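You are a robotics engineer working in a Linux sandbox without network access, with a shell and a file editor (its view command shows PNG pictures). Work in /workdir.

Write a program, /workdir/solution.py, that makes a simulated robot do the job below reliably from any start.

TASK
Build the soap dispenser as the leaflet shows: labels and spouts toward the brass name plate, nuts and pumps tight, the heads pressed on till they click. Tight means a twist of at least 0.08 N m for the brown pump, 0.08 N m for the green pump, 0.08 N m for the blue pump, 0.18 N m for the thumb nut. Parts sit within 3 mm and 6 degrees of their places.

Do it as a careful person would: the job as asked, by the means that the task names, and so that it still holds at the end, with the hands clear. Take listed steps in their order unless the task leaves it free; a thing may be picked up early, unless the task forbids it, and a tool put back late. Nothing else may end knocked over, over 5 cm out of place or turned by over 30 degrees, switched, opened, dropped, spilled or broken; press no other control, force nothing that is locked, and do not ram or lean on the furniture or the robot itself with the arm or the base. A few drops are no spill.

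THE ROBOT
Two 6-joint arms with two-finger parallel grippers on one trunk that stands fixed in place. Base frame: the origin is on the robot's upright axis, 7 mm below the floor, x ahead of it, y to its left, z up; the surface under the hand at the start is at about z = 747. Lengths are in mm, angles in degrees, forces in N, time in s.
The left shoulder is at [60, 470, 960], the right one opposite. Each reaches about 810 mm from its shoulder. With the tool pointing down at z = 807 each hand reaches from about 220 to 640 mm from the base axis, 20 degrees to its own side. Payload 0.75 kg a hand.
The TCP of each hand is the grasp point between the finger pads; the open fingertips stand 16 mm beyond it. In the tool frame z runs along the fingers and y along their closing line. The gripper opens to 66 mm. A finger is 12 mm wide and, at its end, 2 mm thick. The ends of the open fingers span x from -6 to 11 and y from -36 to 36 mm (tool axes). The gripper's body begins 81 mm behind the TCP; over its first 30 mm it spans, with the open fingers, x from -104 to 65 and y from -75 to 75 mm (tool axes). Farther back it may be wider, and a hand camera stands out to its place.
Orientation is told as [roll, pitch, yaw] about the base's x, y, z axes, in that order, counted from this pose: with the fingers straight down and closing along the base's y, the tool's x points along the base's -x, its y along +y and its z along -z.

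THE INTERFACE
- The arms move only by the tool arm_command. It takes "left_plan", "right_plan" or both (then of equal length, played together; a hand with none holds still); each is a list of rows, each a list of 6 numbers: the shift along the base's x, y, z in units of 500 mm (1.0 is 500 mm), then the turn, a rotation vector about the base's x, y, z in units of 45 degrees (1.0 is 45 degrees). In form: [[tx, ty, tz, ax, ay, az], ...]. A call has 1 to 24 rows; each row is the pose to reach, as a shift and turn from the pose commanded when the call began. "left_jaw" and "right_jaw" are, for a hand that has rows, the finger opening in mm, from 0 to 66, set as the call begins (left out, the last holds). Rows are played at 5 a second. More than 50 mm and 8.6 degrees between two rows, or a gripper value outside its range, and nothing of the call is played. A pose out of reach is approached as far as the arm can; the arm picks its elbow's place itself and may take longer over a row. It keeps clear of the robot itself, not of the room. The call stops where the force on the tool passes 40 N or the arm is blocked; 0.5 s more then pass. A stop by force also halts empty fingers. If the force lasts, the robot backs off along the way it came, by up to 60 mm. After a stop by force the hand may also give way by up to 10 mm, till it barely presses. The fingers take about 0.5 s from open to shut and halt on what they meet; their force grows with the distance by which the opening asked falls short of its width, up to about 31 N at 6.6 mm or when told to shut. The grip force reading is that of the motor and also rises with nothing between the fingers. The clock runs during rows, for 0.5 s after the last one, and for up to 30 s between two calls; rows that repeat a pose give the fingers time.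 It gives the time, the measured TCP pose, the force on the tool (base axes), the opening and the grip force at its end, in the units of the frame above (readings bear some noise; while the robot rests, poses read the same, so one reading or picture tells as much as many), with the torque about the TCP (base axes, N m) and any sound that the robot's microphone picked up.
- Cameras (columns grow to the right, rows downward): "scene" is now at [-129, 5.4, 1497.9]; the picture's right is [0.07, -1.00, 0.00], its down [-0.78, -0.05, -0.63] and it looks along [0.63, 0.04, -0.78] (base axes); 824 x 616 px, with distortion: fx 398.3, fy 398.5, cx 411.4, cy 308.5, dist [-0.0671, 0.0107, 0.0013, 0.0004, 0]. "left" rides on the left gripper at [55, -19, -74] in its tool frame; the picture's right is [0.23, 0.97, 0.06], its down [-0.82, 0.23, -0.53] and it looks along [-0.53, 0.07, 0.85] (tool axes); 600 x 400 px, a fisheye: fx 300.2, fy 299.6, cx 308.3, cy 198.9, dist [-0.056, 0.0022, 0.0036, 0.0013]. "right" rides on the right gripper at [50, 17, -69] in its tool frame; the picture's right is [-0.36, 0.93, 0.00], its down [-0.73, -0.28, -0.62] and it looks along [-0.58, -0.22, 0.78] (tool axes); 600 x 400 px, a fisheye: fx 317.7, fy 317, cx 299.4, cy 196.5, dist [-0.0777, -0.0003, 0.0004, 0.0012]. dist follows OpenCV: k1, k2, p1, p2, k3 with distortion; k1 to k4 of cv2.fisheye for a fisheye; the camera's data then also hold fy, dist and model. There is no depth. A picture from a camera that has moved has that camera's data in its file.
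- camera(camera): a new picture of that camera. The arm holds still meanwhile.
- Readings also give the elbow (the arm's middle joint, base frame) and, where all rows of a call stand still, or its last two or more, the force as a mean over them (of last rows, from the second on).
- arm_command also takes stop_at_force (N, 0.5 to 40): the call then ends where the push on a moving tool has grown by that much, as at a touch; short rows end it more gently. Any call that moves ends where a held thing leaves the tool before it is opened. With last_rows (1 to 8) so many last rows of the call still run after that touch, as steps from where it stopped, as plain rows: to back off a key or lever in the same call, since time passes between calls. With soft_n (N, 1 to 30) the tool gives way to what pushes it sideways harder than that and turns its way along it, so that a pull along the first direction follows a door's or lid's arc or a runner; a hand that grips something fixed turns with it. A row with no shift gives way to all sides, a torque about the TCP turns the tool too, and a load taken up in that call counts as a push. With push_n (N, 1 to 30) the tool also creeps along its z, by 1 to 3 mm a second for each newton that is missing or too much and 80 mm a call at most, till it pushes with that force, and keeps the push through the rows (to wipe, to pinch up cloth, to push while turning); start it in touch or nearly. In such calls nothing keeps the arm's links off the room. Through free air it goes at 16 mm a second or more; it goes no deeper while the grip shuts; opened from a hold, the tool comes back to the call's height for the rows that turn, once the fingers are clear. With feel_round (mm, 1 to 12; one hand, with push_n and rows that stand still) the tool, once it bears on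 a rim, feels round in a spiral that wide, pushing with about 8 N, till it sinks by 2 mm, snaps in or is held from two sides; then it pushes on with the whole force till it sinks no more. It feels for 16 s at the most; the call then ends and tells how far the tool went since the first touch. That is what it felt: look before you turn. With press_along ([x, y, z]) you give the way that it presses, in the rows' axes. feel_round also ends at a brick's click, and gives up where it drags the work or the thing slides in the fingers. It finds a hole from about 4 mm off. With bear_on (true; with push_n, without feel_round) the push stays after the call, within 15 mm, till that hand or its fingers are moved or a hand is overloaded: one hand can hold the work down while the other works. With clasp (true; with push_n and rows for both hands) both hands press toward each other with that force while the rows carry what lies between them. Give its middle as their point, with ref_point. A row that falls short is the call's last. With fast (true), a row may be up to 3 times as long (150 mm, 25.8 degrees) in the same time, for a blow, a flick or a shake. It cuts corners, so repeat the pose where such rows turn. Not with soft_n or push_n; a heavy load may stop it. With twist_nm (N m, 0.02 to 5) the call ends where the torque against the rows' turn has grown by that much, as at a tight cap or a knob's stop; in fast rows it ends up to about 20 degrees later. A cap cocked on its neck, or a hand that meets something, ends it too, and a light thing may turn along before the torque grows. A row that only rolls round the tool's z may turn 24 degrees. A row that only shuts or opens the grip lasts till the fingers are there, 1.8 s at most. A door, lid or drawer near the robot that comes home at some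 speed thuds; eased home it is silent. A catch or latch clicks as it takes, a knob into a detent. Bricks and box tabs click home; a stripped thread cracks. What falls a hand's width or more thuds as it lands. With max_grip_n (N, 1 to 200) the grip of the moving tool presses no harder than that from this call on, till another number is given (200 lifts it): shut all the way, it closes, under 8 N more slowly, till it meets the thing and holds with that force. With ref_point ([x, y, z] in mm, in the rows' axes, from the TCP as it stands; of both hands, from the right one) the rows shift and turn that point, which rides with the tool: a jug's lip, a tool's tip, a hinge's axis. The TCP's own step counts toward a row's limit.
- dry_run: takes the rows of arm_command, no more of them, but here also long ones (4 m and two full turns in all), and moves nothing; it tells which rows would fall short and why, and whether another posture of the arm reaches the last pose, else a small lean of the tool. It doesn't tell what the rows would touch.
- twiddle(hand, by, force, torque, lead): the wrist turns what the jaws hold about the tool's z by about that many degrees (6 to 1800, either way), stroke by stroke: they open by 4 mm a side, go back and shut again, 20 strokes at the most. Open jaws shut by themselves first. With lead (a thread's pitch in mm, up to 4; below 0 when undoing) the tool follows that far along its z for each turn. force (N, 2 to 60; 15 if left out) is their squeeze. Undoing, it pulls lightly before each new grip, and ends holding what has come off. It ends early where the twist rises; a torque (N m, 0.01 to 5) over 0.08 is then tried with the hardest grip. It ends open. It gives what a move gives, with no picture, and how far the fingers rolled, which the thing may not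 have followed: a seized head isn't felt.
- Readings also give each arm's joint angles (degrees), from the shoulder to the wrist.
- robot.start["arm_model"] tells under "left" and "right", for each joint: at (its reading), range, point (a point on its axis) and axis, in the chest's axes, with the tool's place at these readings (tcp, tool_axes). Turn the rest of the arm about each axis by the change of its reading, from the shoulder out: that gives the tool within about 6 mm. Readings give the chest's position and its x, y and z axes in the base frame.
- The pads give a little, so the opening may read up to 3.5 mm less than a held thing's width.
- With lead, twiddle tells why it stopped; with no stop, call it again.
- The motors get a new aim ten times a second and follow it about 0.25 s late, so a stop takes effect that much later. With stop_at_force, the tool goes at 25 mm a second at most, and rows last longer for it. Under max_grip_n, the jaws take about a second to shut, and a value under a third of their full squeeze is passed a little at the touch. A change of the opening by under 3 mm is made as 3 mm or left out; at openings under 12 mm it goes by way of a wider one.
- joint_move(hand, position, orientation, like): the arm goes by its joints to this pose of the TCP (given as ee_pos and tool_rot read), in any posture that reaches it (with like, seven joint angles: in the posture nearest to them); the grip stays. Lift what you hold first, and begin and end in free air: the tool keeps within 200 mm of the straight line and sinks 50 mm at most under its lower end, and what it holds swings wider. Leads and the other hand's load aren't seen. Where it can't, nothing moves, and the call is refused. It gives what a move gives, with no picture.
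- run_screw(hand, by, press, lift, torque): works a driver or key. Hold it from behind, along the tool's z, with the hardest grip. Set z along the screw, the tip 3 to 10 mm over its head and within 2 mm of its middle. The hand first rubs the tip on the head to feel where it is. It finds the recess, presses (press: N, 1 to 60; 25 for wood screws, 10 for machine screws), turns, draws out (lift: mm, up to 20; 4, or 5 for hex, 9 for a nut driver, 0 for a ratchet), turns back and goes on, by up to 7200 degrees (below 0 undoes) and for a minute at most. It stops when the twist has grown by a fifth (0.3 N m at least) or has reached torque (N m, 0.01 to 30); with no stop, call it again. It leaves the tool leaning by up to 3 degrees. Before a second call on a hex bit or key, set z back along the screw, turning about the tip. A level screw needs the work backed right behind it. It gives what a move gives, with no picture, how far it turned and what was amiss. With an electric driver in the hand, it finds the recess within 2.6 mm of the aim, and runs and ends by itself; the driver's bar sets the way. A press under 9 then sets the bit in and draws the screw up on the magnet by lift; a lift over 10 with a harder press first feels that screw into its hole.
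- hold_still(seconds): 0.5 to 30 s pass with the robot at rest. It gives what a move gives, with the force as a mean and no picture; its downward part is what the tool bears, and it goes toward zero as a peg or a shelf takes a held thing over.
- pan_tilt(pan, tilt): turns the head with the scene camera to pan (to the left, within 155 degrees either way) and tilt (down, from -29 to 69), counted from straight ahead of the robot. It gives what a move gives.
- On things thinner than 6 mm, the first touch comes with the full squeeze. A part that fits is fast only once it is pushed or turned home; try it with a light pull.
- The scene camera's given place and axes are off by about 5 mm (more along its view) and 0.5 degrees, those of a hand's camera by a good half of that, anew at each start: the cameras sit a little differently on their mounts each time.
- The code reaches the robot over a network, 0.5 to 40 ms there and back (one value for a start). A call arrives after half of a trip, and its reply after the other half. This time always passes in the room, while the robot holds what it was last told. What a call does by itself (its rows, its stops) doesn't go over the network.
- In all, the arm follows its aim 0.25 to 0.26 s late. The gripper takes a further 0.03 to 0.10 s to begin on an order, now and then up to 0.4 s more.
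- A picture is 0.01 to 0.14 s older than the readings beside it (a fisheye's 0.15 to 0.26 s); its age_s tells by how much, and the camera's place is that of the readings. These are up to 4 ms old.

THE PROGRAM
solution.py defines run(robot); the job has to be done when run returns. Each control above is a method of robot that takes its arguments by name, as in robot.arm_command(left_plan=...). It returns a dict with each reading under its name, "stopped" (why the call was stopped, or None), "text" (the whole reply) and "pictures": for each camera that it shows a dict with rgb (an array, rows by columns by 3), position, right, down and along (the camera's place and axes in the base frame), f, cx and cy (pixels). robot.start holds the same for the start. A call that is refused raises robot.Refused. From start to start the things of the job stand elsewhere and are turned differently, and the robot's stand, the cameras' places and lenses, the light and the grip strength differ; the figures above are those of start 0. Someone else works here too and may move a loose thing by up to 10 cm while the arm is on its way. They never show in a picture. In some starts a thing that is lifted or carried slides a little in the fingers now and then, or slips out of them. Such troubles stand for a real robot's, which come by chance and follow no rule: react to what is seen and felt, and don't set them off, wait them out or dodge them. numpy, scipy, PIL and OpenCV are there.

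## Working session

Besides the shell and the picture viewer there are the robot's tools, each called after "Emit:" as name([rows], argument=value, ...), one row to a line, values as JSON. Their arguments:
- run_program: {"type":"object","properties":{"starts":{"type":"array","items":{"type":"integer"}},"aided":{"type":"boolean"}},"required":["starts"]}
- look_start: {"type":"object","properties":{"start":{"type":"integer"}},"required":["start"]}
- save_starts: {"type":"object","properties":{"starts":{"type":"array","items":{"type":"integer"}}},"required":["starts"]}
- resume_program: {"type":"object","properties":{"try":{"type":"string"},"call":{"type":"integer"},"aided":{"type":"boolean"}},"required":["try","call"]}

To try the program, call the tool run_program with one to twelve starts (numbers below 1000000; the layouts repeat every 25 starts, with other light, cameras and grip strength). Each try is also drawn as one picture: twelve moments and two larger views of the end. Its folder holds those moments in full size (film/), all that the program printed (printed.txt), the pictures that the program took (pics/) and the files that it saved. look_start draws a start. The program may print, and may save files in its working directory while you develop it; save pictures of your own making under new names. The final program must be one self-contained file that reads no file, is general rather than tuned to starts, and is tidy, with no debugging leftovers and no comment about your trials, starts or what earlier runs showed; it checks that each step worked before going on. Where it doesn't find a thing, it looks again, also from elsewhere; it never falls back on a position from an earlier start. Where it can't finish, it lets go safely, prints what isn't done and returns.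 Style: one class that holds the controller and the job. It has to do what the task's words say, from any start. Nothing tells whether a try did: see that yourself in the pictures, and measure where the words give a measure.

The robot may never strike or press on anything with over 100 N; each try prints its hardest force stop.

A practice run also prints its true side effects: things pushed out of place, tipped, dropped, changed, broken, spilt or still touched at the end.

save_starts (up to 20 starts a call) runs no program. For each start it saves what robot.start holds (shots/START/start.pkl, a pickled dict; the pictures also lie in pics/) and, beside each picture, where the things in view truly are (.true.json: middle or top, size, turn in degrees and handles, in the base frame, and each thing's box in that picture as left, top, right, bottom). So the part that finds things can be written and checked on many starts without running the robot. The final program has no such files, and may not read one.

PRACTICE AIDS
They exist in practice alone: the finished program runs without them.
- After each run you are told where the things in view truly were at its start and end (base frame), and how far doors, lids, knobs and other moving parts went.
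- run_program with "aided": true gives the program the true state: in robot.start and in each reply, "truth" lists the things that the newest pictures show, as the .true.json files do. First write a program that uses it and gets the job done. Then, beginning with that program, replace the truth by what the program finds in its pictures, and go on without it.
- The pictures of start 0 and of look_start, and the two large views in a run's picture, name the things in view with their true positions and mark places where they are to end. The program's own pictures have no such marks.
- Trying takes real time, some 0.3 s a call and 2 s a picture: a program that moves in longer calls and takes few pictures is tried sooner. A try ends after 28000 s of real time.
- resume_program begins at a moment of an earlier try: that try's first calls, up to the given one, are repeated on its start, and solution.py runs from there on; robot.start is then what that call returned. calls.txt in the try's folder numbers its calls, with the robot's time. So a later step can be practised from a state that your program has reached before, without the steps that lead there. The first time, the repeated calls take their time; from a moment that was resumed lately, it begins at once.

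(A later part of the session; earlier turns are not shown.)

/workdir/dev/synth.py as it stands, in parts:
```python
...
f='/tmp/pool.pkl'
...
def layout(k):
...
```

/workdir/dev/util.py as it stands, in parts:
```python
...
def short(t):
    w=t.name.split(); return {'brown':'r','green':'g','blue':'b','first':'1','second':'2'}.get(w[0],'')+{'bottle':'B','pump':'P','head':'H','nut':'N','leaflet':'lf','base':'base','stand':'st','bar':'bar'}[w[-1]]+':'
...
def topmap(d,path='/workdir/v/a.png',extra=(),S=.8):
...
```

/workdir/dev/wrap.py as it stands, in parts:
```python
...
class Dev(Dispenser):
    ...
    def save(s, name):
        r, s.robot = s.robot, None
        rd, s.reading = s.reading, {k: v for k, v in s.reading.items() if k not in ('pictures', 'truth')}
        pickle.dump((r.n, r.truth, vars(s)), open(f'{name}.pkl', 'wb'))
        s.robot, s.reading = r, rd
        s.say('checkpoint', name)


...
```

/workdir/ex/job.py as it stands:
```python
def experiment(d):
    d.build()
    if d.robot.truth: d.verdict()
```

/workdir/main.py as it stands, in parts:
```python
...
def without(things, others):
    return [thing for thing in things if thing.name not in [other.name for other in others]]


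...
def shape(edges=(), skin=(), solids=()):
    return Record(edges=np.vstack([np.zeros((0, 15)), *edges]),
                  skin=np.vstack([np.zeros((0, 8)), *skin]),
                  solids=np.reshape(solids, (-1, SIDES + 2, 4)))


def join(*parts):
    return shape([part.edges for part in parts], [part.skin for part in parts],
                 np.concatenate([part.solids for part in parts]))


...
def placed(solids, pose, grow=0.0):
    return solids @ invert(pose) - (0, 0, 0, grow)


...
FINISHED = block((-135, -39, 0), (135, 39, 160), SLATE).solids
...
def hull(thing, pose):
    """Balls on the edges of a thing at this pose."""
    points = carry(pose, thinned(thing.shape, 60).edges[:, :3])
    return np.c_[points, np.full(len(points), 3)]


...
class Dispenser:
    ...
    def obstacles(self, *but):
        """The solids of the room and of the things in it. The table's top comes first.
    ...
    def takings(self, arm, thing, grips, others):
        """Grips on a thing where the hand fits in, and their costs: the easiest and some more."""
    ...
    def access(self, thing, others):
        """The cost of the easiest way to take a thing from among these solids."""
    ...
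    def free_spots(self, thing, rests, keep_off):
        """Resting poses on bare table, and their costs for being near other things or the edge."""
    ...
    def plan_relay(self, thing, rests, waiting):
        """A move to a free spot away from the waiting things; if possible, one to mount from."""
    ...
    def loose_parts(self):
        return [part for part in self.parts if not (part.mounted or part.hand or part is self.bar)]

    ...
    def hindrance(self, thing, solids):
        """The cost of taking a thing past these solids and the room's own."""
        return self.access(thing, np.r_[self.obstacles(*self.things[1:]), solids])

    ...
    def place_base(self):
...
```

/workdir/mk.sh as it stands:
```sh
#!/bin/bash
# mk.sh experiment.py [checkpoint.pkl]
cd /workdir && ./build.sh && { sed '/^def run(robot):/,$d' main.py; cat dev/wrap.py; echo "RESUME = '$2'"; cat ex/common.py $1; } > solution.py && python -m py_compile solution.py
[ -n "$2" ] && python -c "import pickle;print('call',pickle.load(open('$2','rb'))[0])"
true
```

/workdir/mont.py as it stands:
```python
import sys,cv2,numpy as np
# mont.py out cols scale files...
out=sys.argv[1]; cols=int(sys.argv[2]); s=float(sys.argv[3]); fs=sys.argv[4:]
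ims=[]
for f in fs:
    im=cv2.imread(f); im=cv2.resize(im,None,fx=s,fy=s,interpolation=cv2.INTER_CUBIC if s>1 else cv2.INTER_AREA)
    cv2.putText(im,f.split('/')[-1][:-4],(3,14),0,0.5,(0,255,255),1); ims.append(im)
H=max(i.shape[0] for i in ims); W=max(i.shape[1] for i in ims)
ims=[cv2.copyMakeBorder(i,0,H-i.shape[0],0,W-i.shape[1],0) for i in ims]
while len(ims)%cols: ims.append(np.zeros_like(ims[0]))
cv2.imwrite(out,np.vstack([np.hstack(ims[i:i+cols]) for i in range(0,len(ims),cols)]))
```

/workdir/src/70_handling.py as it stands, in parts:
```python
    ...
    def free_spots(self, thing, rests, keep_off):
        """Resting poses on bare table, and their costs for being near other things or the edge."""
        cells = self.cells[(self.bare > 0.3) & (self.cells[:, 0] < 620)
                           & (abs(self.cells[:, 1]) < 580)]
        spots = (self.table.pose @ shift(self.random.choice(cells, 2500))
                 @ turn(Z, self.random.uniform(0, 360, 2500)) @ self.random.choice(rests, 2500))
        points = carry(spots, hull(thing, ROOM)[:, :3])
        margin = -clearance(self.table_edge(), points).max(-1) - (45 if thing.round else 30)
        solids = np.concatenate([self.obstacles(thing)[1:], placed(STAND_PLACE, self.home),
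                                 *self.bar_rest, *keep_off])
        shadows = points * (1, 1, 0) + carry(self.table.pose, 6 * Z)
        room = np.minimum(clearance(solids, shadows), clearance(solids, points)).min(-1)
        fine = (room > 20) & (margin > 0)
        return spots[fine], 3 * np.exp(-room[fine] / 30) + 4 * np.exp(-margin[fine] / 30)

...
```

```bash
cd /workdir/dev && export OMP_NUM_THREADS=1 && cat > t55.py <<'E'
from synth import *
d=layout(139)
try: d.place_base()
except RuntimeError: print(' < '.join(f.name for f in traceback.extract_tb(sys.exc_info()[2])[:0:-1]))
print(*d.out); t=d.stand
walls=np.r_[placed(FINISHED,d.site,3),placed(t.shape.solids,d.home,3)]
print([(short(p),round(d.hindrance(p,walls),1),round(d.hindrance(p,d.deck),1)) for p in d.pumps+d.heads])
g,c=d.takings(d.arms[1],t,t.grips,d.obstacles(t)); print(len(g),c[:4],d.access(t,d.obstacles(t)))
sp,c=d.free_spots(t,t.rests[:1],d.reserved); print(len(sp)); topmap(d,extra=np.r_[sp[:,:3,3],hull(d.base,d.site)[:,:3]])
e=copy(d); e.things=without(d.things,d.loose_parts()); sp,c=e.free_spots(t,t.rests[:1],d.reserved); print(len(sp)); topmap(e,'/tmp/b.png',extra=sp[:,:3,3])
m=e.plan_relay(t,t.rests[:1],()); print(m and (m.goal,m.sequel))
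E
python t55.py | cut -c1-400; cd ..; python mont.py v/a.png 2 0.55 v/a.png /tmp/b.png
```

```text
set_aside < set_aside < clear_way < place_base
site0[-45 105]3.9 2N:r5.5 bP:r3.2
[('rP:', inf, inf), ('gP:', inf, np.float64(1.0)), ('bP:', np.float64(0.4), np.float64(0.5)), ('rH:', inf, np.float64(0.4)), ('gH:', np.float64(2.4), np.float64(1.3)), ('bH:', np.float64(1.0), np.float64(1.0))]
21 [0.47 0.51 0.58 0.58] 0.7942849190252477
3
142
(array([[  0.02,   1.  ,   0.  , 515.  ],
       [ -1.  ,   0.02,   0.  , -90.  ],
       [  0.  ,   0.  ,   1.  , 736.99],
       [  0.  ,   0.  ,   0.  ,   1.  ]]), namespace(arm=namespace(name='right', shoulder=array([[   1. ,    0. ,    0. ,   60. ],
       [   0. ,    1. ,    0. , -469.9],
       [   0. ,    0. ,    1. ,  960. ],
       [   0. ,    0. ,    0. ,    1. ]]), lag=array([ 0.14, -0.09, -0.22, -0.06,  0.15, -0.06]), load=None, parked=False, view=namespace(image=array([[[0.01, 0.26, 0.05],
        [0.  , 0.46, 0.2 ],
        [0.  , 0.53, 0.57],
        ...,
        [2.03, 1.02, 0.57],
        [0.62, 0.6 , 0.18],
        [0.07, 0.27, 0.04]],

       [[0.12, 0.21, 0.34],
        [0.04, 0.21, 0.49],
        [0.  , 0.28, 0.98],
        ...,
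        [1.97, 1.54, 0.89],
        [0.56, 0.59, 0.35],
        [0.18, 0.25, 0.27]],

       [[0.32, 0.33, 0.9 ],
        [0.12, 0.13, 0.77],
        [0.01, 0.06, 0.85],
        ...,
        [1.18, 1.45, 1.  ],
        [0.5 , 0.7 , 0.76],
        [0.7 , 0.7 , 0.96]],

       ...,

       [[0.32, 1.09, 0.31],
        [0.97, 1.66, 0.85],
        [1.95, 2.05, 1.72],
        ...,
        [0.1 , 0.56, 0.86],
        [0.18, 0.16, 1.31],
        [0.48, 0.37, 1.28]],

       [[0.46, 0.55, 0.27],
        [0.97, 0.77, 0.57],
        [1.3 , 0.64, 0.77],
        ...,
        [0.15, 0.48, 0.65],
        [0.57, 0.55, 1.43],
        [1.55, 1.46, 2.25]],

       [[0.96, 0.5 , 0.48],
        [1.52, 0.72, 0.77],
        [1.1 , 0.4 , 0.62],
        ...,
        [0.12, 0.3 , 0.43],
        [0.58, 0.73, 1.3 ],
        [1.59, 2.  , 2.34]]], shape=(400, 600, 3), dtype=float32), focal=array([297.6, 297. ]), centre=array([299.2, 192.9]), lens=array([-0.07,  0.  ,  0.  ,  0.  ]), fisheye=True, pose=array([[ -0.76,  -0.36,   0.54, 368.51],
       [  0.35,   0.47,   0.81,  61.42],
       [ -0.54,   0.81,  -0.23, 876.35],
       [  0.  ,   0.  ,   0.  ,   1.  ]])), stiction=array([1., 1., 1., 1., 1., 1.]), bias=array([-0.75, -0.35,  0.42,  2.01, -1.21,  1.83]), slot=array([42, 43, 44, 45, 46, 47]), root=namespace(pose=array([[   1.  ,    0.  ,    0.  ,   57.96],
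       [  -0.  ,    1.  ,    0.  , -470.31],
       [  -0.  ,   -0.  ,    1.  ,  960.12],
       [   0.  ,    0.  ,    0.  ,    1.  ]]), slot=array([48, 49, 50, 51, 52, 53])), slack=namespace(pose=array([[ 1.  , -0.  ,  0.  , -0.06],
       [ 0.  ,  1.  ,  0.  ,  0.11],
       [-0.  , -0.  ,  1.  ,  0.01],
       [ 0.  ,  0.  ,  0.  ,  1.  ]]), slot=array([54, 55, 56, 57, 58, 59])), camera=namespace(pose=array([[ -0.31,  -0.79,  -0.54,  49.47],
       [  0.95,  -0.23,  -0.21,  20.04],
       [  0.04,  -0.57,   0.82, -70.76],
       [  0.  ,   0.  ,   0.  ,   1.  ]]), slot=array([60, 61, 62, 63, 64, 65]), tint=array([ 0.07, -0.26,  4.98], dtype=float32)), joints=array([ 4.63, 42.56, 77.79, -1.96, 60.71, 12.02]), fingers=namespace(pose=array([[1., 0., 0., 0.],
       [0., 1., 0., 0.],
       [0., 0., 1., 0.],
       [0., 0., 0., 1.]]), slot=array([66, 67, 68, 69, 70, 71]), name='right', paint=4, hand=namespace(...), mounted=False, shape=namespace(edges=array([[ -1.95, -33.15,  14.47, ...,   0.  ,   0.  ,   3.26],
       [ -3.04, -33.45,  11.42, ...,   0.  ,   0.  ,   3.26],
       [ -4.13, -33.75,   8.36, ...,   0.  ,   0.  ,   3.26],
       ...,
       [-13.75,  49.93, -18.58, ...,   0.  ,   0.  ,   2.57],
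       [ -1.4 ,  34.27,  16.  , ...,   0.  ,   0.  ,   0.85],
       [ -1.4 ,  33.42,  16.  , ...,   0.  ,   0.  ,   0.85]], shape=(170, 15)), skin=array([[-18.  , -63.92, -72.33, ...,   0.  ,  22.22,   4.  ],
       [-18.  , -63.92, -67.  , ...,   0.  ,  22.22,   4.  ],
       [-18.  , -63.92, -61.67, ...,   0.  ,  22.22,   4.  ],
       ...,
       [ 25.44,  55.58, -27.  , ...,   1.  ,  21.3 ,   4.  ],
       [ 25.44,  59.75, -27.  , ...,   1.  ,  21.3 ,   4.  ],
       [ 25.44,  63.92, -27.  , ...,   1.  ,  21.3 ,   4.  ]], shape=(756, 8)), solids=array([[[  0.  ,   1.  ,  -0.1 ,  34.41],
        [  0.98,   0.  ,   0.19, -11.54],
        [  0.  ,  -0.92,   0.4 , -38.21],
        [ -0.94,   0.  ,   0.34,  -6.7 ],
        [  0.  ,   0.  ,   1.  , -16.  ],
        [  0.  ,   0.  ,  -1.  , -26.  ],
        [  0.  ,   1.  ,  -0.1 ,  34.41],
        [  0.98,   0.  ,   0.19, -11.54],
        [  0.  ,  -0.92,   0.4 , -38.21],
        [ -0.94,   0.  ,   0.34,  -6.7 ],
        [  0.  ,   0.  ,   1.  , -16.  ],
        [  0.  ,   0.  ,  -1.  , -26.  ],
        [  0.  ,   1.  ,  -0.1 ,  34.41],
        [  0.98,   0.  ,   0.19, -11.54]],

       [[ -1.  ,   0.  ,   0.  , -18.  ],
        [  0.  ,  -1.  ,   0.  , -66.  ],
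        [  0.  ,   0.  ,  -1.  , -75.  ],
        [  1.  ,   0.  ,   0.  , -28.  ],
        [  0.  ,   1.  ,   0.  ,  41.  ],
        [  0.  ,   0.  ,   1.  ,  27.  ],
        [ -1.  ,   0.  ,   0.  , -18.  ],
        [  0.  ,  -1.  ,   0.  , -66.  ],
        [  0.  ,   0.  ,  -1.  , -75.  ],
        [  1.  ,   0.  ,   0.  , -28.  ],
        [  0.  ,   1.  ,   0.  ,  41.  ],
        [  0.  ,   0.  ,   1.  ,  27.  ],
        [ -1.  ,   0.  ,   0.  , -18.  ],
        [  0.  ,  -1.  ,   0.  , -66.  ]],

       [[  0.  ,  -1.  ,  -0.1 ,  34.41],
        [  0.98,   0.  ,   0.19, -11.54],
        [  0.  ,   0.92,   0.4 , -38.21],
        [ -0.94,   0.  ,   0.34,  -6.7 ],
        [  0.  ,   0.  ,   1.  , -16.  ],
        [  0.  ,   0.  ,  -1.  , -26.  ],
        [  0.  ,  -1.  ,  -0.1 ,  34.41],
        [  0.98,   0.  ,   0.19, -11.54],
        [  0.  ,   0.92,   0.4 , -38.21],
        [ -0.94,   0.  ,   0.34,  -6.7 ],
        [  0.  ,   0.  ,   1.  , -16.  ],
        [  0.  ,   0.  ,  -1.  , -26.  ],
        [  0.  ,  -1.  ,  -0.1 ,  34.41],
        [  0.98,   0.  ,   0.19, -11.54]],

       [[ -1.  ,   0.  ,   0.  , -18.  ],
        [  0.  ,  -1.  ,   0.  ,  41.  ],
        [  0.  ,   0.  ,  -1.  , -75.  ],
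        [  1.  ,   0.  ,   0.  , -28.  ],
        [  0.  ,   1.  ,   0.  , -66.  ],
        [  0.  ,   0.  ,   1.  ,  27.  ],
        [ -1.  ,   0.  ,   0.  , -18.  ],
        [  0.  ,  -1.  ,   0.  ,  41.  ],
        [  0.  ,   0.  ,  -1.  , -75.  ],
        [  1.  ,   0.  ,   0.  , -28.  ],
        [  0.  ,   1.  ,   0.  , -66.  ],
        [  0.  ,   0.  ,   1.  ,  27.  ],
        [ -1.  ,   0.  ,   0.  , -18.  ],
        [  0.  ,  -1.  ,   0.  ,  41.  ]]])), kind='fingers', done=False), grip=namespace(pose=array([[  0.  ,   0.  ,   1.  , -12.  ],
       [  0.55,  -0.83,   0.  ,  -1.94],
       [  0.83,   0.55,  -0.  , -47.91],
       [  0.  ,   0.  ,   0.  ,   1.  ]]), width=17, jaw=26, leeway=18, final=False, cost=np.float64(0.0)), haven=array([ 521.34, -438.71,  834.58]), sighted=None), grip=namespace(pose=array([[  0.95,  -0.  ,  -0.31,   0.07],
       [ -0.  ,  -1.  ,   0.  ,  -0.  ],
       [ -0.31,   0.  ,  -0.95, 115.54],
       [  0.  ,   0.  ,   0.  ,   1.  ]]), width=48, jaw=62, leeway=4, final=False, cost=np.float64(0.0)), goal=array([[  -0.08,    1.  ,    0.  ,  620.9 ],
       [  -1.  ,   -0.08,    0.  , -278.19],
       [   0.  ,    0.  ,    1.  ,  736.99],
       [   0.  ,    0.  ,    0.  ,    1.  ]]), way_in=namespace(shifts=array([[ 0. ,  0. ,  0. ],
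       [ 0. ,  0. ,  8.4],
       [ 0. ,  0. , 21. ],
       [ 0. ,  0. , 35. ],
       [ 0. ,  0. , 52.5],
       [ 0. ,  0. , 70. ]]), risk=np.float64(0.3621539769017263)), way_out=namespace(shifts=array([[ 0. ,  0. ,  0. ],
       [ 0. ,  0. ,  8.4],
       [ 0. ,  0. , 21. ],
       [ 0. ,  0. , 35. ],
       [ 0. ,  0. , 52.5],
       [ 0. ,  0. , 70. ]]), risk=np.float64(0.36215766094122537)), cost=np.float64(1.4264966525459206)))
```

View /workdir/v/a.png

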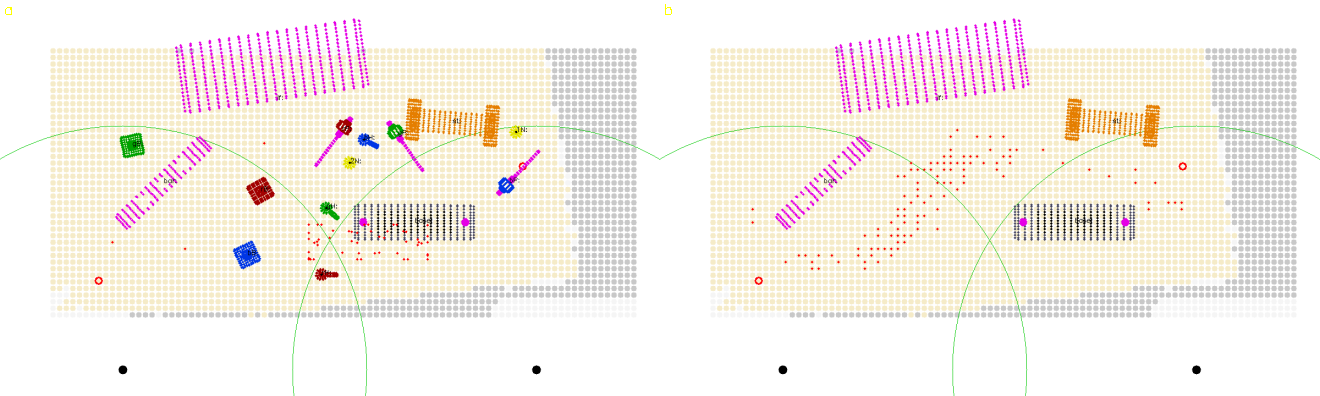

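```bash
cd /workdir && export OMP_NUM_THREADS=1 && ./e <<'E'
sub('src/70_handling.py','''        fine = (room > 20) & (margin > 0)''','''        fine = (room > 20 - 1.5 * self.mishaps) & (margin > -3 * self.mishaps)''')
sub('dev/wrap.py','''        pickle.dump((r.n, r.truth, vars(s)), open(f'{name}.pkl', 'wb'))
''','''        kept = [(t, t.grips) for t in s.things]; images = [(a.view, a.view.image) for a in s.arms]
        for t in s.things: t.grips = None
        for v, im in images: v.image = np.zeros(im.shape[:2] + (0,))
        pickle.dump((r.n, r.truth, vars(s)), open(f'{name}.pkl', 'wb'))
        for t, g in kept: t.grips = g
''')
E
timeout 500 ./syn.sh 139; cat /tmp/syn.txt; ./mk.sh ex/job.py
```

```text
139 OK cpu 64 moves 28 troubles 3 TROUBLE(the pump stand can't be moved)
1
139 OK cpu 64 moves 28 troubles 3 TROUBLE(the pump stand can't be moved)
```

Emit:
run_program(starts=[127,128,129,130,131,132,133,135,136,137,138,139], aided=true)

```text
start 127: the program ran to its end; ended at 1668 s after 1083 calls; force stops 0; side effects: none; picture: runs/047_start127/film.png
truly, at the start (base frame, mm): dispenser base middle [396.0, 54.0, 802.0], turned 172.0 degrees; brown bottle middle [643.0, 50.0, 802.0], turned -112.0 degrees; green bottle middle [574.0, 253.0, 802.0], turned -53.0 degrees; blue bottle middle [630.0, 445.0, 802.0], turned 14.0 degrees; lock bar middle [276.0, 311.0, 758.0], turned -104.0 degrees; brown pump middle [620.0, -64.0, 757.0], turned -165.0 degrees; brown pump head middle [361.0, -94.0, 751.0], turned -59.0 degrees; green pump middle [369.0, -188.0, 757.0], turned -122.0 degrees; green pump head middle [449.0, -111.0, 751.0], turned -173.0 degrees; blue pump middle [701.0, -313.0, 757.0], turned 113.0 degrees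; blue pump head middle [514.0, -198.0, 751.0], turned 94.0 degrees; thumb nut middle [425.0, -367.0, 749.0], turned 139.0 degrees; thumb nut middle [504.0, -310.0, 749.0], turned -92.0 degrees; bar rest middle [275.0, 308.0, 748.0], turned -83.0 degrees; pump stand middle [638.0, -287.0, 796.0], turned -86.0 degrees
truly, at the end (base frame, mm): dispenser base middle [390.0, 109.0, 802.0], turned -162.0 degrees; brown bottle middle [449.0, 128.0, 814.0], turned -164.0 degrees; green bottle middle [390.0, 109.0, 814.0], turned -164.0 degrees; blue bottle middle [331.0, 90.0, 814.0], turned -163.0 degrees; lock bar middle [389.0, 109.0, 851.0], turned 18.0 degrees; brown pump middle [449.0, 128.0, 830.0], turned 42.0 degrees; brown pump head middle [445.0, 139.0, 897.0], turned -162.0 degrees; green pump middle [390.0, 109.0, 830.0], turned -86.0 degrees; green pump head middle [387.0, 120.0, 897.0], turned -163.0 degrees; blue pump middle [331.0, 90.0, 830.0], turned 125.0 degrees; blue pump head middle [327.0, 101.0, 897.0], turned -162.0 degrees; thumb nut middle [280.0, 73.0, 862.0], turned -14.0 degrees; thumb nut middle [500.0, 144.0, 862.0], turned 151.0 degrees; bar rest middle [275.0, 308.0, 748.0], turned -83.0 degrees

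start 128: the program ran to its end; ended at 1581 s after 1041 calls; force stops 0; side effects: none; picture: runs/047_start128/film.png
truly, at the start (base frame, mm): dispenser base middle [519.0, 157.0, 792.0], turned -46.0 degrees; brown bottle middle [613.0, 536.0, 792.0], turned -20.0 degrees; green bottle middle [311.0, 187.0, 792.0], turned -31.0 degrees; blue bottle middle [364.0, 337.0, 792.0], turned -178.0 degrees; lock bar middle [281.0, 422.0, 748.0], turned 86.0 degrees; brown pump middle [415.0, -75.0, 747.0], turned -147.0 degrees; brown pump head middle [358.0, -180.0, 741.0], turned 175.0 degrees; green pump middle [351.0, 39.0, 747.0], turned -152.0 degrees; green pump head middle [289.0, -70.0, 741.0], turned 157.0 degrees; blue pump middle [602.0, -246.0, 747.0], turned 154.0 degrees; blue pump head middle [320.0, -287.0, 741.0], turned 40.0 degrees; thumb nut middle [518.0, -378.0, 739.0], turned -156.0 degrees; thumb nut middle [300.0, 102.0, 739.0], turned -160.0 degrees; pump stand middle [538.0, -112.0, 786.0], turned -117.0 degrees; bar rest middle [283.0, 416.0, 738.0], turned -87.0 degrees
truly, at the end (base frame, mm): dispenser base middle [457.0, 237.0, 792.0], turned -83.0 degrees; brown bottle middle [449.0, 298.0, 804.0], turned -85.0 degrees; green bottle middle [457.0, 237.0, 804.0], turned -85.0 degrees; blue bottle middle [465.0, 175.0, 804.0], turned -85.0 degrees; lock bar middle [457.0, 238.0, 842.0], turned 97.0 degrees; brown pump middle [449.0, 298.0, 821.0], turned -97.0 degrees; brown pump head middle [438.0, 297.0, 887.0], turned -84.0 degrees; green pump middle [457.0, 237.0, 821.0], turned -97.0 degrees; green pump head middle [446.0, 236.0, 887.0], turned -84.0 degrees; blue pump middle [465.0, 175.0,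 821.0], turned 133.0 degrees; blue pump head middle [453.0, 173.0, 887.0], turned -83.0 degrees; thumb nut middle [471.0, 122.0, 853.0], turned 110.0 degrees; thumb nut middle [443.0, 352.0, 853.0], turned -146.0 degrees; bar rest middle [283.0, 416.0, 738.0], turned -87.0 degrees

start 129: the program ran to its end; ended at 1731 s after 1178 calls; force stops 0; side effects: none; picture: runs/047_start129/film.png
truly, at the start (base frame, mm): dispenser base middle [355.0, 68.0, 809.0], turned 6.0 degrees; brown bottle middle [396.0, 344.0, 809.0], turned 18.0 degrees; green bottle middle [338.0, 438.0, 809.0], turned -62.0 degrees; blue bottle middle [497.0, 348.0, 809.0], turned 143.0 degrees; lock bar middle [317.0, 257.0, 765.0], turned 113.0 degrees; brown pump middle [601.0, -203.0, 764.0], turned -94.0 degrees; brown pump head middle [372.0, -318.0, 758.0], turned 83.0 degrees; green pump middle [350.0, -43.0, 764.0], turned 161.0 degrees; green pump head middle [480.0, -380.0, 758.0], turned -99.0 degrees; blue pump middle [466.0, -285.0, 764.0], turned -7.0 degrees; blue pump head middle [552.0, -56.0, 758.0], turned -166.0 degrees; thumb nut middle [346.0, -174.0, 756.0], turned 49.0 degrees; thumb nut middle [228.0, 199.0, 756.0], turned 70.0 degrees; pump stand middle [550.0, -161.0, 803.0], turned -32.0 degrees; bar rest middle [321.0, 256.0, 755.0], turned -83.0 degrees; leaflet middle [728.0, 102.0, 881.0], turned -78.0 degrees
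truly, at the end (base frame, mm): dispenser base middle [347.0, 50.0, 809.0], turned 12.0 degrees; brown bottle middle [287.0, 37.0, 821.0], turned 11.0 degrees; green bottle middle [348.0, 50.0, 821.0], turned 11.0 degrees; blue bottle middle [408.0, 64.0, 821.0], turned 12.0 degrees; lock bar middle [348.0, 50.0, 858.0], turned 12.0 degrees; brown pump middle [287.0, 37.0, 837.0], turned -54.0 degrees; brown pump head middle [290.0, 25.0, 904.0], turned 13.0 degrees; green pump middle [348.0, 50.0, 837.0], turned -48.0 degrees; green pump head middle [350.0, 39.0, 904.0], turned 13.0 degrees; blue pump middle [408.0, 64.0, 837.0], turned -109.0 degrees; blue pump head middle [411.0, 52.0, 904.0], turned 11.0 degrees; thumb nut middle [234.0, 25.0, 869.0], turned 42.0 degrees; thumb nut middle [461.0, 75.0, 869.0], turned -159.0 degrees; bar rest middle [321.0, 256.0, 755.0], turned -83.0 degrees

start 130: the program ran to its end; ended at 1881 s after 1232 calls; force stops 0; side effects: none; picture: runs/047_start130/film.png
truly, at the start (base frame, mm): dispenser base middle [439.0, 4.0, 792.0], turned -100.0 degrees; brown bottle middle [477.0, 389.0, 792.0], turned -15.0 degrees; green bottle middle [529.0, 202.0, 792.0], turned -147.0 degrees; blue bottle middle [680.0, 416.0, 792.0], turned -132.0 degrees; lock bar middle [341.0, 364.0, 748.0], turned 96.0 degrees; brown pump middle [422.0, -394.0, 747.0], turned 180.0 degrees; brown pump head middle [243.0, -340.0, 741.0], turned -173.0 degrees; green pump middle [566.0, -340.0, 747.0], turned 75.0 degrees; green pump head middle [535.0, 10.0, 741.0], turned -142.0 degrees; blue pump middle [525.0, -379.0, 747.0], turned -32.0 degrees; blue pump head middle [289.0, -126.0, 741.0], turned 42.0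 degrees; thumb nut middle [285.0, 60.0, 739.0], turned 15.0 degrees; thumb nut middle [600.0, 81.0, 739.0], turned -177.0 degrees; pump stand middle [444.0, -298.0, 786.0], turned -70.0 degrees; bar rest middle [341.0, 359.0, 738.0], turned -84.0 degrees
truly, at the end (base frame, mm): dispenser base middle [378.0, 21.0, 792.0], turned -93.0 degrees; brown bottle middle [381.0, 83.0, 804.0], turned -94.0 degrees; green bottle middle [377.0, 21.0, 804.0], turned -94.0 degrees; blue bottle middle [374.0, -41.0, 804.0], turned -95.0 degrees; lock bar middle [378.0, 21.0, 842.0], turned -93.0 degrees; brown pump middle [381.0, 83.0, 821.0], turned 113.0 degrees; brown pump head middle [369.0, 83.0, 887.0], turned -92.0 degrees; green pump middle [377.0, 21.0, 821.0], turned -161.0 degrees; green pump head middle [366.0, 21.0, 888.0], turned -92.0 degrees; blue pump middle [374.0, -41.0, 821.0], turned -104.0 degrees; blue pump head middle [363.0, -41.0, 888.0], turned -92.0 degrees; thumb nut middle [372.0, -95.0, 853.0], turned 1.0 degrees; thumb nut middle [384.0, 136.0, 853.0], turned 22.0 degrees; bar rest middle [341.0, 359.0, 738.0], turned -84.0 degrees; pump stand middle [443.0, -297.0, 786.0], turned -70.0 degrees

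start 131: the program ran to its end; ended at 2271 s after 1241 calls; force stops 0; side effects: none; picture: runs/047_start131/film.png
truly, at the start (base frame, mm): dispenser base middle [461.0, 60.0, 801.0], turned -96.0 degrees; brown bottle middle [456.0, 309.0, 801.0], turned 151.0 degrees; green bottle middle [269.0, 164.0, 801.0], turned 140.0 degrees; blue bottle middle [307.0, 82.0, 801.0], turned 139.0 degrees; lock bar middle [328.0, 327.0, 757.0], turned -81.0 degrees; brown pump middle [518.0, -288.0, 756.0], turned -145.0 degrees; brown pump head middle [309.0, -74.0, 750.0], turned -147.0 degrees; green pump middle [257.0, -247.0, 756.0], turned 118.0 degrees; green pump head middle [439.0, -117.0, 750.0], turned -166.0 degrees; blue pump middle [661.0, -320.0, 756.0], turned -136.0 degrees; blue pump head middle [377.0, -298.0, 750.0], turned 12.0 degrees; thumb nut middle [280.0, 12.0, 748.0], turned 90.0 degrees; thumb nut middle [347.0, -161.0, 748.0], turned -51.0 degrees; pump stand middle [561.0, -273.0, 795.0], turned -66.0 degrees; bar rest middle [323.0, 324.0, 747.0], turned -91.0 degrees; leaflet middle [713.0, 189.0, 873.0], turned -87.0 degrees
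truly, at the end (base frame, mm): dispenser base middle [420.0, 126.0, 801.0], turned -120.0 degrees; brown bottle middle [451.0, 179.0, 813.0], turned -122.0 degrees; green bottle middle [420.0, 126.0, 813.0], turned -122.0 degrees; blue bottle middle [389.0, 72.0, 813.0], turned -122.0 degrees; lock bar middle [420.0, 127.0, 851.0], turned 60.0 degrees; brown pump middle [451.0, 179.0, 830.0], turned 18.0 degrees; brown pump head middle [441.0, 185.0, 897.0], turned -120.0 degrees; green pump middle [420.0, 126.0, 830.0], turned -99.0 degrees; green pump head middle [410.0, 131.0, 897.0], turned -120.0 degrees; blue pump middle [389.0, 72.0, 830.0], turned -44.0 degrees; blue pump head middle [379.0, 78.0, 897.0], turned -119.0 degrees; thumb nut middle [479.0, 226.0, 862.0], turned 130.0 degrees; thumb nut middle [361.0, 26.0, 862.0], turned -49.0 degrees; bar rest middle [323.0, 324.0, 747.0], turned -91.0 degrees

start 132: the program ran to its end; ended at 1657 s after 1041 calls; force stops 0; side effects: none; picture: runs/047_start132/film.png
truly, at the start (base frame, mm): dispenser base middle [543.0, -98.0, 791.0], turned 120.0 degrees; brown bottle middle [291.0, -90.0, 791.0], turned -151.0 degrees; green bottle middle [584.0, 334.0, 791.0], turned -74.0 degrees; blue bottle middle [486.0, 326.0, 791.0], turned 19.0 degrees; lock bar middle [302.0, 187.0, 747.0], turned 101.0 degrees; brown pump middle [273.0, -302.0, 746.0], turned 83.0 degrees; brown pump head middle [436.0, -288.0, 740.0], turned -137.0 degrees; green pump middle [501.0, -266.0, 746.0], turned 43.0 degrees; green pump head middle [390.0, -566.0, 740.0], turned -55.0 degrees; blue pump middle [315.0, -257.0, 746.0], turned -113.0 degrees; blue pump head middle [329.0, -532.0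, 740.0], turned 90.0 degrees; thumb nut middle [370.0, -81.0, 738.0], turned 75.0 degrees; thumb nut middle [371.0, -242.0, 738.0], turned 6.0 degrees; bar rest middle [303.0, 182.0, 737.0], turned -77.0 degrees
truly, at the end (base frame, mm): dispenser base middle [439.0, -130.0, 791.0], turned 131.0 degrees; brown bottle middle [479.0, -177.0, 803.0], turned 129.0 degrees; green bottle middle [438.0, -130.0, 803.0], turned 130.0 degrees; blue bottle middle [398.0, -83.0, 803.0], turned 129.0 degrees; lock bar middle [439.0, -131.0, 841.0], turned -49.0 degrees; brown pump middle [479.0, -177.0, 820.0], turned -39.0 degrees; brown pump head middle [488.0, -169.0, 886.0], turned 132.0 degrees; green pump middle [438.0, -130.0, 820.0], turned 143.0 degrees; green pump head middle [447.0, -122.0, 886.0], turned 131.0 degrees; blue pump middle [398.0, -83.0, 820.0], turned 125.0 degrees; blue pump head middle [407.0, -75.0, 886.0], turned 131.0 degrees; thumb nut middle [515.0, -218.0, 852.0], turned -168.0 degrees; thumb nut middle [363.0, -42.0, 852.0], turned 88.0 degrees; pump stand middle [541.0, -446.0, 785.0], turned -39.0 degrees; coffee spoon middle [257.0, 782.0, 747.0], turned -86.0 degrees; green tea carton middle [370.0, 815.0, 764.0], turned -82.0 degrees

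start 133: the program ran to its end; ended at 1538 s after 1024 calls; force stops 0; side effects: none; picture: runs/047_start133/film.png
truly, at the start (base frame, mm): dispenser base middle [486.0, -59.0, 810.0], turned 64.0 degrees; brown bottle middle [493.0, 192.0, 811.0], turned -149.0 degrees; green bottle middle [553.0, 467.0, 811.0], turned -26.0 degrees; blue bottle middle [453.0, 457.0, 811.0], turned -110.0 degrees; lock bar middle [295.0, 250.0, 767.0], turned -104.0 degrees; brown pump middle [428.0, -510.0, 766.0], turned 134.0 degrees; brown pump head middle [344.0, -127.0, 760.0], turned 28.0 degrees; green pump middle [499.0, -500.0, 766.0], turned -14.0 degrees; green pump head middle [367.0, -303.0, 760.0], turned -107.0 degrees; blue pump middle [620.0, -462.0, 766.0], turned 69.0 degrees; blue pump head middle [276.0, -23.0, 760.0], turned 125.0 degrees; thumb nut middle [313.0, -389.0, 758.0], turned -168.0 degrees; thumb nut middle [333.0, -208.0, 758.0], turned -26.0 degrees; bar rest middle [299.0, 251.0, 757.0], turned -117.0 degrees; pump stand middle [520.0, -355.0, 805.0], turned -68.0 degrees
truly, at the end (base frame, mm): dispenser base middle [403.0, 108.0, 810.0], turned 59.0 degrees; brown bottle middle [371.0, 55.0, 823.0], turned 57.0 degrees; green bottle middle [403.0, 109.0, 823.0], turned 58.0 degrees; blue bottle middle [435.0, 162.0, 823.0], turned 57.0 degrees; lock bar middle [403.0, 110.0, 860.0], turned -121.0 degrees; brown pump middle [371.0, 55.0, 839.0], turned -172.0 degrees; brown pump head middle [381.0, 49.0, 906.0], turned 59.0 degrees; green pump middle [403.0, 109.0, 839.0], turned 32.0 degrees; green pump head middle [413.0, 103.0, 907.0], turned 58.0 degrees; blue pump middle [435.0, 162.0, 839.0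], turned 75.0 degrees; blue pump head middle [445.0, 156.0, 906.0], turned 59.0 degrees; thumb nut middle [463.0, 208.0, 871.0], turned 106.0 degrees; thumb nut middle [343.0, 9.0, 871.0], turned -21.0 degrees; pump stand middle [520.0, -355.0, 805.0], turned -68.0 degrees; bar rest middle [299.0, 251.0, 757.0], turned -117.0 degrees

start 135: the program ran to its end; ended at 1454 s after 912 calls; force stops 0; side effects: none; picture: runs/047_start135/film.png
truly, at the start (base frame, mm): dispenser base middle [439.0, -3.0, 798.0], turned -114.0 degrees; brown bottle middle [325.0, 539.0, 798.0], turned 49.0 degrees; green bottle middle [428.0, 308.0, 798.0], turned -149.0 degrees; blue bottle middle [527.0, 260.0, 798.0], turned -101.0 degrees; lock bar middle [237.0, 299.0, 754.0], turned -79.0 degrees; brown pump middle [603.0, 152.0, 753.0], turned -128.0 degrees; brown pump head middle [468.0, -281.0, 747.0], turned -4.0 degrees; green pump middle [457.0, -175.0, 753.0], turned 39.0 degrees; green pump head middle [423.0, -373.0, 747.0], turned 156.0 degrees; blue pump middle [356.0, -284.0, 753.0], turned 80.0 degrees; blue pump head middle [577.0, 5.0, 747.0], turned -160.0 degrees; thumb nut middle [568.0, -114.0, 745.0], turned -45.0 degrees; thumb nut middle [310.0, -127.0, 745.0], turned -13.0 degrees; bar rest middle [238.0, 304.0, 744.0], turned -73.0 degrees; pump stand middle [605.0, -283.0, 792.0], turned -105.0 degrees; leaflet middle [765.0, 104.0, 870.0], turned -76.0 degrees
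truly, at the end (base frame, mm): dispenser base middle [362.0, 24.0, 798.0], turned -116.0 degrees; brown bottle middle [390.0, 80.0, 810.0], turned -118.0 degrees; green bottle middle [362.0, 24.0, 810.0], turned -119.0 degrees; blue bottle middle [334.0, -32.0, 810.0], turned -118.0 degrees; lock bar middle [362.0, 23.0, 847.0], turned 64.0 degrees; brown pump middle [390.0, 80.0, 826.0], turned 57.0 degrees; brown pump head middle [379.0, 85.0, 893.0], turned -116.0 degrees; green pump middle [362.0, 24.0, 826.0], turned -38.0 degrees; green pump head middle [351.0, 29.0, 893.0], turned -116.0 degrees; blue pump middle [334.0, -32.0, 826.0], turned 162.0 degrees; blue pump head middle [638.0, 26.0, 747.0], turned -169.0 degrees; thumb nut middle [413.0, 128.0, 858.0], turned -4.0 degrees; thumb nut middle [310.0, -80.0, 858.0], turned -150.0 degrees; bar rest middle [238.0, 304.0, 744.0], turned -73.0 degrees

start 136: the program ran to its end; ended at 1440 s after 930 calls; force stops 0; side effects: none; picture: runs/047_start136/film.png
truly, at the start (base frame, mm): dispenser base middle [427.0, -187.0, 807.0], turned -95.0 degrees; brown bottle middle [558.0, -97.0, 807.0], turned -100.0 degrees; green bottle middle [537.0, 150.0, 807.0], turned 27.0 degrees; blue bottle middle [555.0, 42.0, 807.0], turned 0.0 degrees; lock bar middle [394.0, 188.0, 763.0], turned -104.0 degrees; brown pump middle [498.0, -606.0, 762.0], turned -115.0 degrees; brown pump head middle [226.0, -386.0, 756.0], turned 114.0 degrees; green pump middle [539.0, -512.0, 762.0], turned -92.0 degrees; green pump head middle [220.0, -510.0, 756.0], turned -143.0 degrees; blue pump middle [329.0, -438.0, 762.0], turned 64.0 degrees; blue pump head middle [572.0, -183.0, 756.0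], turned -107.0 degrees; thumb nut middle [325.0, -87.0, 754.0], turned 41.0 degrees; thumb nut middle [350.0, -129.0, 754.0], turned 104.0 degrees; bar rest middle [397.0, 192.0, 753.0], turned -124.0 degrees; pump stand middle [420.0, -507.0, 801.0], turned -106.0 degrees
truly, at the end (base frame, mm): dispenser base middle [425.0, -187.0, 807.0], turned -96.0 degrees; brown bottle middle [431.0, -126.0, 819.0], turned -97.0 degrees; green bottle middle [425.0, -187.0, 819.0], turned -98.0 degrees; blue bottle middle [419.0, -249.0, 819.0], turned -97.0 degrees; lock bar middle [425.0, -187.0, 857.0], turned 84.0 degrees; brown pump middle [431.0, -126.0, 836.0], turned 151.0 degrees; brown pump head middle [419.0, -125.0, 903.0], turned -96.0 degrees; green pump middle [425.0, -187.0, 836.0], turned -45.0 degrees; green pump head middle [413.0, -186.0, 903.0], turned -96.0 degrees; blue pump middle [419.0, -249.0, 836.0], turned -56.0 degrees; blue pump head middle [407.0, -248.0, 903.0], turned -96.0 degrees; thumb nut middle [414.0, -303.0, 868.0], turned -7.0 degrees; thumb nut middle [436.0, -72.0, 868.0], turned 63.0 degrees; pump stand middle [420.0, -507.0, 801.0], turned -106.0 degrees

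start 137: the program ran to its end; ended at 2353 s after 1284 calls; force stops 0; side effects: none; picture: runs/047_start137/film.png
truly, at the start (base frame, mm): dispenser base middle [523.0, 13.0, 800.0], turned -139.0 degrees; brown bottle middle [454.0, 315.0, 801.0], turned 131.0 degrees; green bottle middle [477.0, 214.0, 801.0], turned 100.0 degrees; blue bottle middle [529.0, 496.0, 801.0], turned 164.0 degrees; lock bar middle [334.0, 279.0, 757.0], turned -108.0 degrees; brown pump middle [470.0, -361.0, 756.0], turned -136.0 degrees; brown pump head middle [645.0, -198.0, 750.0], turned -145.0 degrees; green pump middle [291.0, -77.0, 756.0], turned -127.0 degrees; blue pump middle [628.0, -372.0, 756.0], turned 49.0 degrees; blue pump head middle [405.0, 136.0, 750.0], turned -117.0 degrees; thumb nut middle [363.0, -469.0, 748.0], turned -169.0 degrees; thumb nut middle [346.0, -82.0, 748.0], turned 87.0 degrees; bar rest middle [336.0, 282.0, 747.0], turned -95.0 degrees; pump stand middle [526.0, -302.0, 795.0], turned -103.0 degrees
truly, at the end (base frame, mm): dispenser base middle [433.0, 105.0, 800.0], turned -140.0 degrees; brown bottle middle [480.0, 145.0, 813.0], turned -142.0 degrees; green bottle middle [433.0, 105.0, 813.0], turned -140.0 degrees; blue bottle middle [385.0, 65.0, 813.0], turned -141.0 degrees; lock bar middle [433.0, 106.0, 850.0], turned -140.0 degrees; brown pump middle [480.0, 145.0, 829.0], turned -37.0 degrees; brown pump head middle [473.0, 154.0, 896.0], turned -141.0 degrees; green pump middle [433.0, 105.0, 829.0], turned 28.0 degrees; green pump head middle [425.0, 114.0, 896.0], turned -140.0 degrees; blue pump middle [385.0, 65.0, 829.0], turned -150.0 degrees; blue pump head middle [378.0,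 74.0, 896.0], turned -141.0 degrees; thumb nut middle [522.0, 179.0, 861.0], turned 59.0 degrees; thumb nut middle [344.0, 31.0, 861.0], turned 107.0 degrees; bar rest middle [336.0, 282.0, 747.0], turned -95.0 degrees; pump stand middle [526.0, -302.0, 795.0], turned -103.0 degrees

start 138: the program ran to its end; ended at 1762 s after 1138 calls; force stops 0; side effects: none; picture: runs/047_start138/film.png
truly, at the start (base frame, mm): dispenser base middle [460.0, 57.0, 810.0], turned 10.0 degrees; brown bottle middle [525.0, 184.0, 811.0], turned 177.0 degrees; green bottle middle [420.0, 382.0, 811.0], turned -120.0 degrees; blue bottle middle [523.0, 277.0, 811.0], turned -96.0 degrees; lock bar middle [289.0, 245.0, 767.0], turned -80.0 degrees; brown pump middle [729.0, -207.0, 766.0], turned 6.0 degrees; brown pump head middle [535.0, -380.0, 760.0], turned 127.0 degrees; green pump middle [692.0, -381.0, 766.0], turned 129.0 degrees; green pump head middle [308.0, -105.0, 760.0], turned -125.0 degrees; blue pump middle [578.0, -296.0, 766.0], turned -20.0 degrees; blue pump head middle [416.0, -254.0, 760.0], turned 89.0 degrees; thumb nut middle [333.0, -368.0, 758.0], turned 175.0 degrees; thumb nut middle [406.0, -113.0, 758.0], turned -115.0 degrees; bar rest middle [292.0, 246.0, 757.0], turned -91.0 degrees
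truly, at the end (base frame, mm): dispenser base middle [375.0, 75.0, 810.0], turned 32.0 degrees; brown bottle middle [323.0, 42.0, 823.0], turned 30.0 degrees; green bottle middle [375.0, 75.0, 823.0], turned 31.0 degrees; blue bottle middle [429.0, 107.0, 823.0], turned 30.0 degrees; lock bar middle [375.0, 74.0, 860.0], turned 31.0 degrees; brown pump middle [323.0, 42.0, 839.0], turned -76.0 degrees; brown pump head middle [329.0, 32.0, 906.0], turned 31.0 degrees; green pump middle [375.0, 75.0, 839.0], turned -55.0 degrees; green pump head middle [382.0, 65.0, 906.0], turned 32.0 degrees; blue pump middle [429.0, 107.0, 839.0], turned -79.0 degrees; blue pump head middle [435.0, 97.0, 906.0], turned 32.0 degrees; thumb nut middle [277.0, 14.0, 871.0], turned -139.0 degrees; thumb nut middle [474.0, 135.0, 871.0], turned -149.0 degrees; bar rest middle [292.0, 246.0, 757.0], turned -91.0 degrees

start 139: the program ran to its end; ended at 1810 s after 1111 calls; force stops 0; side effects: none; picture: runs/047_start139/film.png
truly, at the start (base frame, mm): dispenser base middle [500.0, 146.0, 800.0], turned -95.0 degrees; brown bottle middle [524.0, 345.0, 800.0], turned 85.0 degrees; green bottle middle [600.0, 183.0, 800.0], turned -126.0 degrees; blue bottle middle [595.0, 376.0, 800.0], turned 79.0 degrees; lock bar middle [325.0, 423.0, 756.0], turned 106.0 degrees; brown pump middle [500.0, -78.0, 755.0], turned -112.0 degrees; brown pump head middle [345.0, -110.0, 749.0], turned 55.0 degrees; green pump middle [647.0, 69.0, 755.0], turned -66.0 degrees; green pump head middle [301.0, 88.0, 749.0], turned 77.0 degrees; blue pump middle [403.0, 0.0, 755.0], turned -46.0 degrees; blue pump head middle [438.0, -98.0, 749.0], turned -176.0 degrees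; thumb nut middle [273.0, -38.0, 747.0], turned -133.0 degrees; thumb nut middle [302.0, -195.0, 747.0], turned -38.0 degrees; bar rest middle [324.0, 421.0, 746.0], turned -100.0 degrees; pump stand middle [528.0, -178.0, 794.0], turned -94.0 degrees
truly, at the end (base frame, mm): dispenser base middle [460.0, 159.0, 800.0], turned -115.0 degrees; brown bottle middle [486.0, 216.0, 812.0], turned -117.0 degrees; green bottle middle [460.0, 159.0, 812.0], turned -116.0 degrees; blue bottle middle [434.0, 103.0, 812.0], turned -117.0 degrees; lock bar middle [460.0, 159.0, 849.0], turned 65.0 degrees; brown pump middle [486.0, 216.0, 828.0], turned 178.0 degrees; brown pump head middle [475.0, 221.0, 895.0], turned -115.0 degrees; green pump middle [460.0, 159.0, 828.0], turned -72.0 degrees; green pump head middle [449.0, 164.0, 895.0], turned -115.0 degrees; blue pump middle [434.0, 103.0, 828.0], turned -114.0 degrees; blue pump head middle [423.0, 108.0, 895.0], turned -115.0 degrees; thumb nut middle [509.0, 264.0, 860.0], turned -50.0 degrees; thumb nut middle [411.0, 54.0, 860.0], turned 179.0 degrees; bar rest middle [324.0, 421.0, 746.0], turned -100.0 degrees
```

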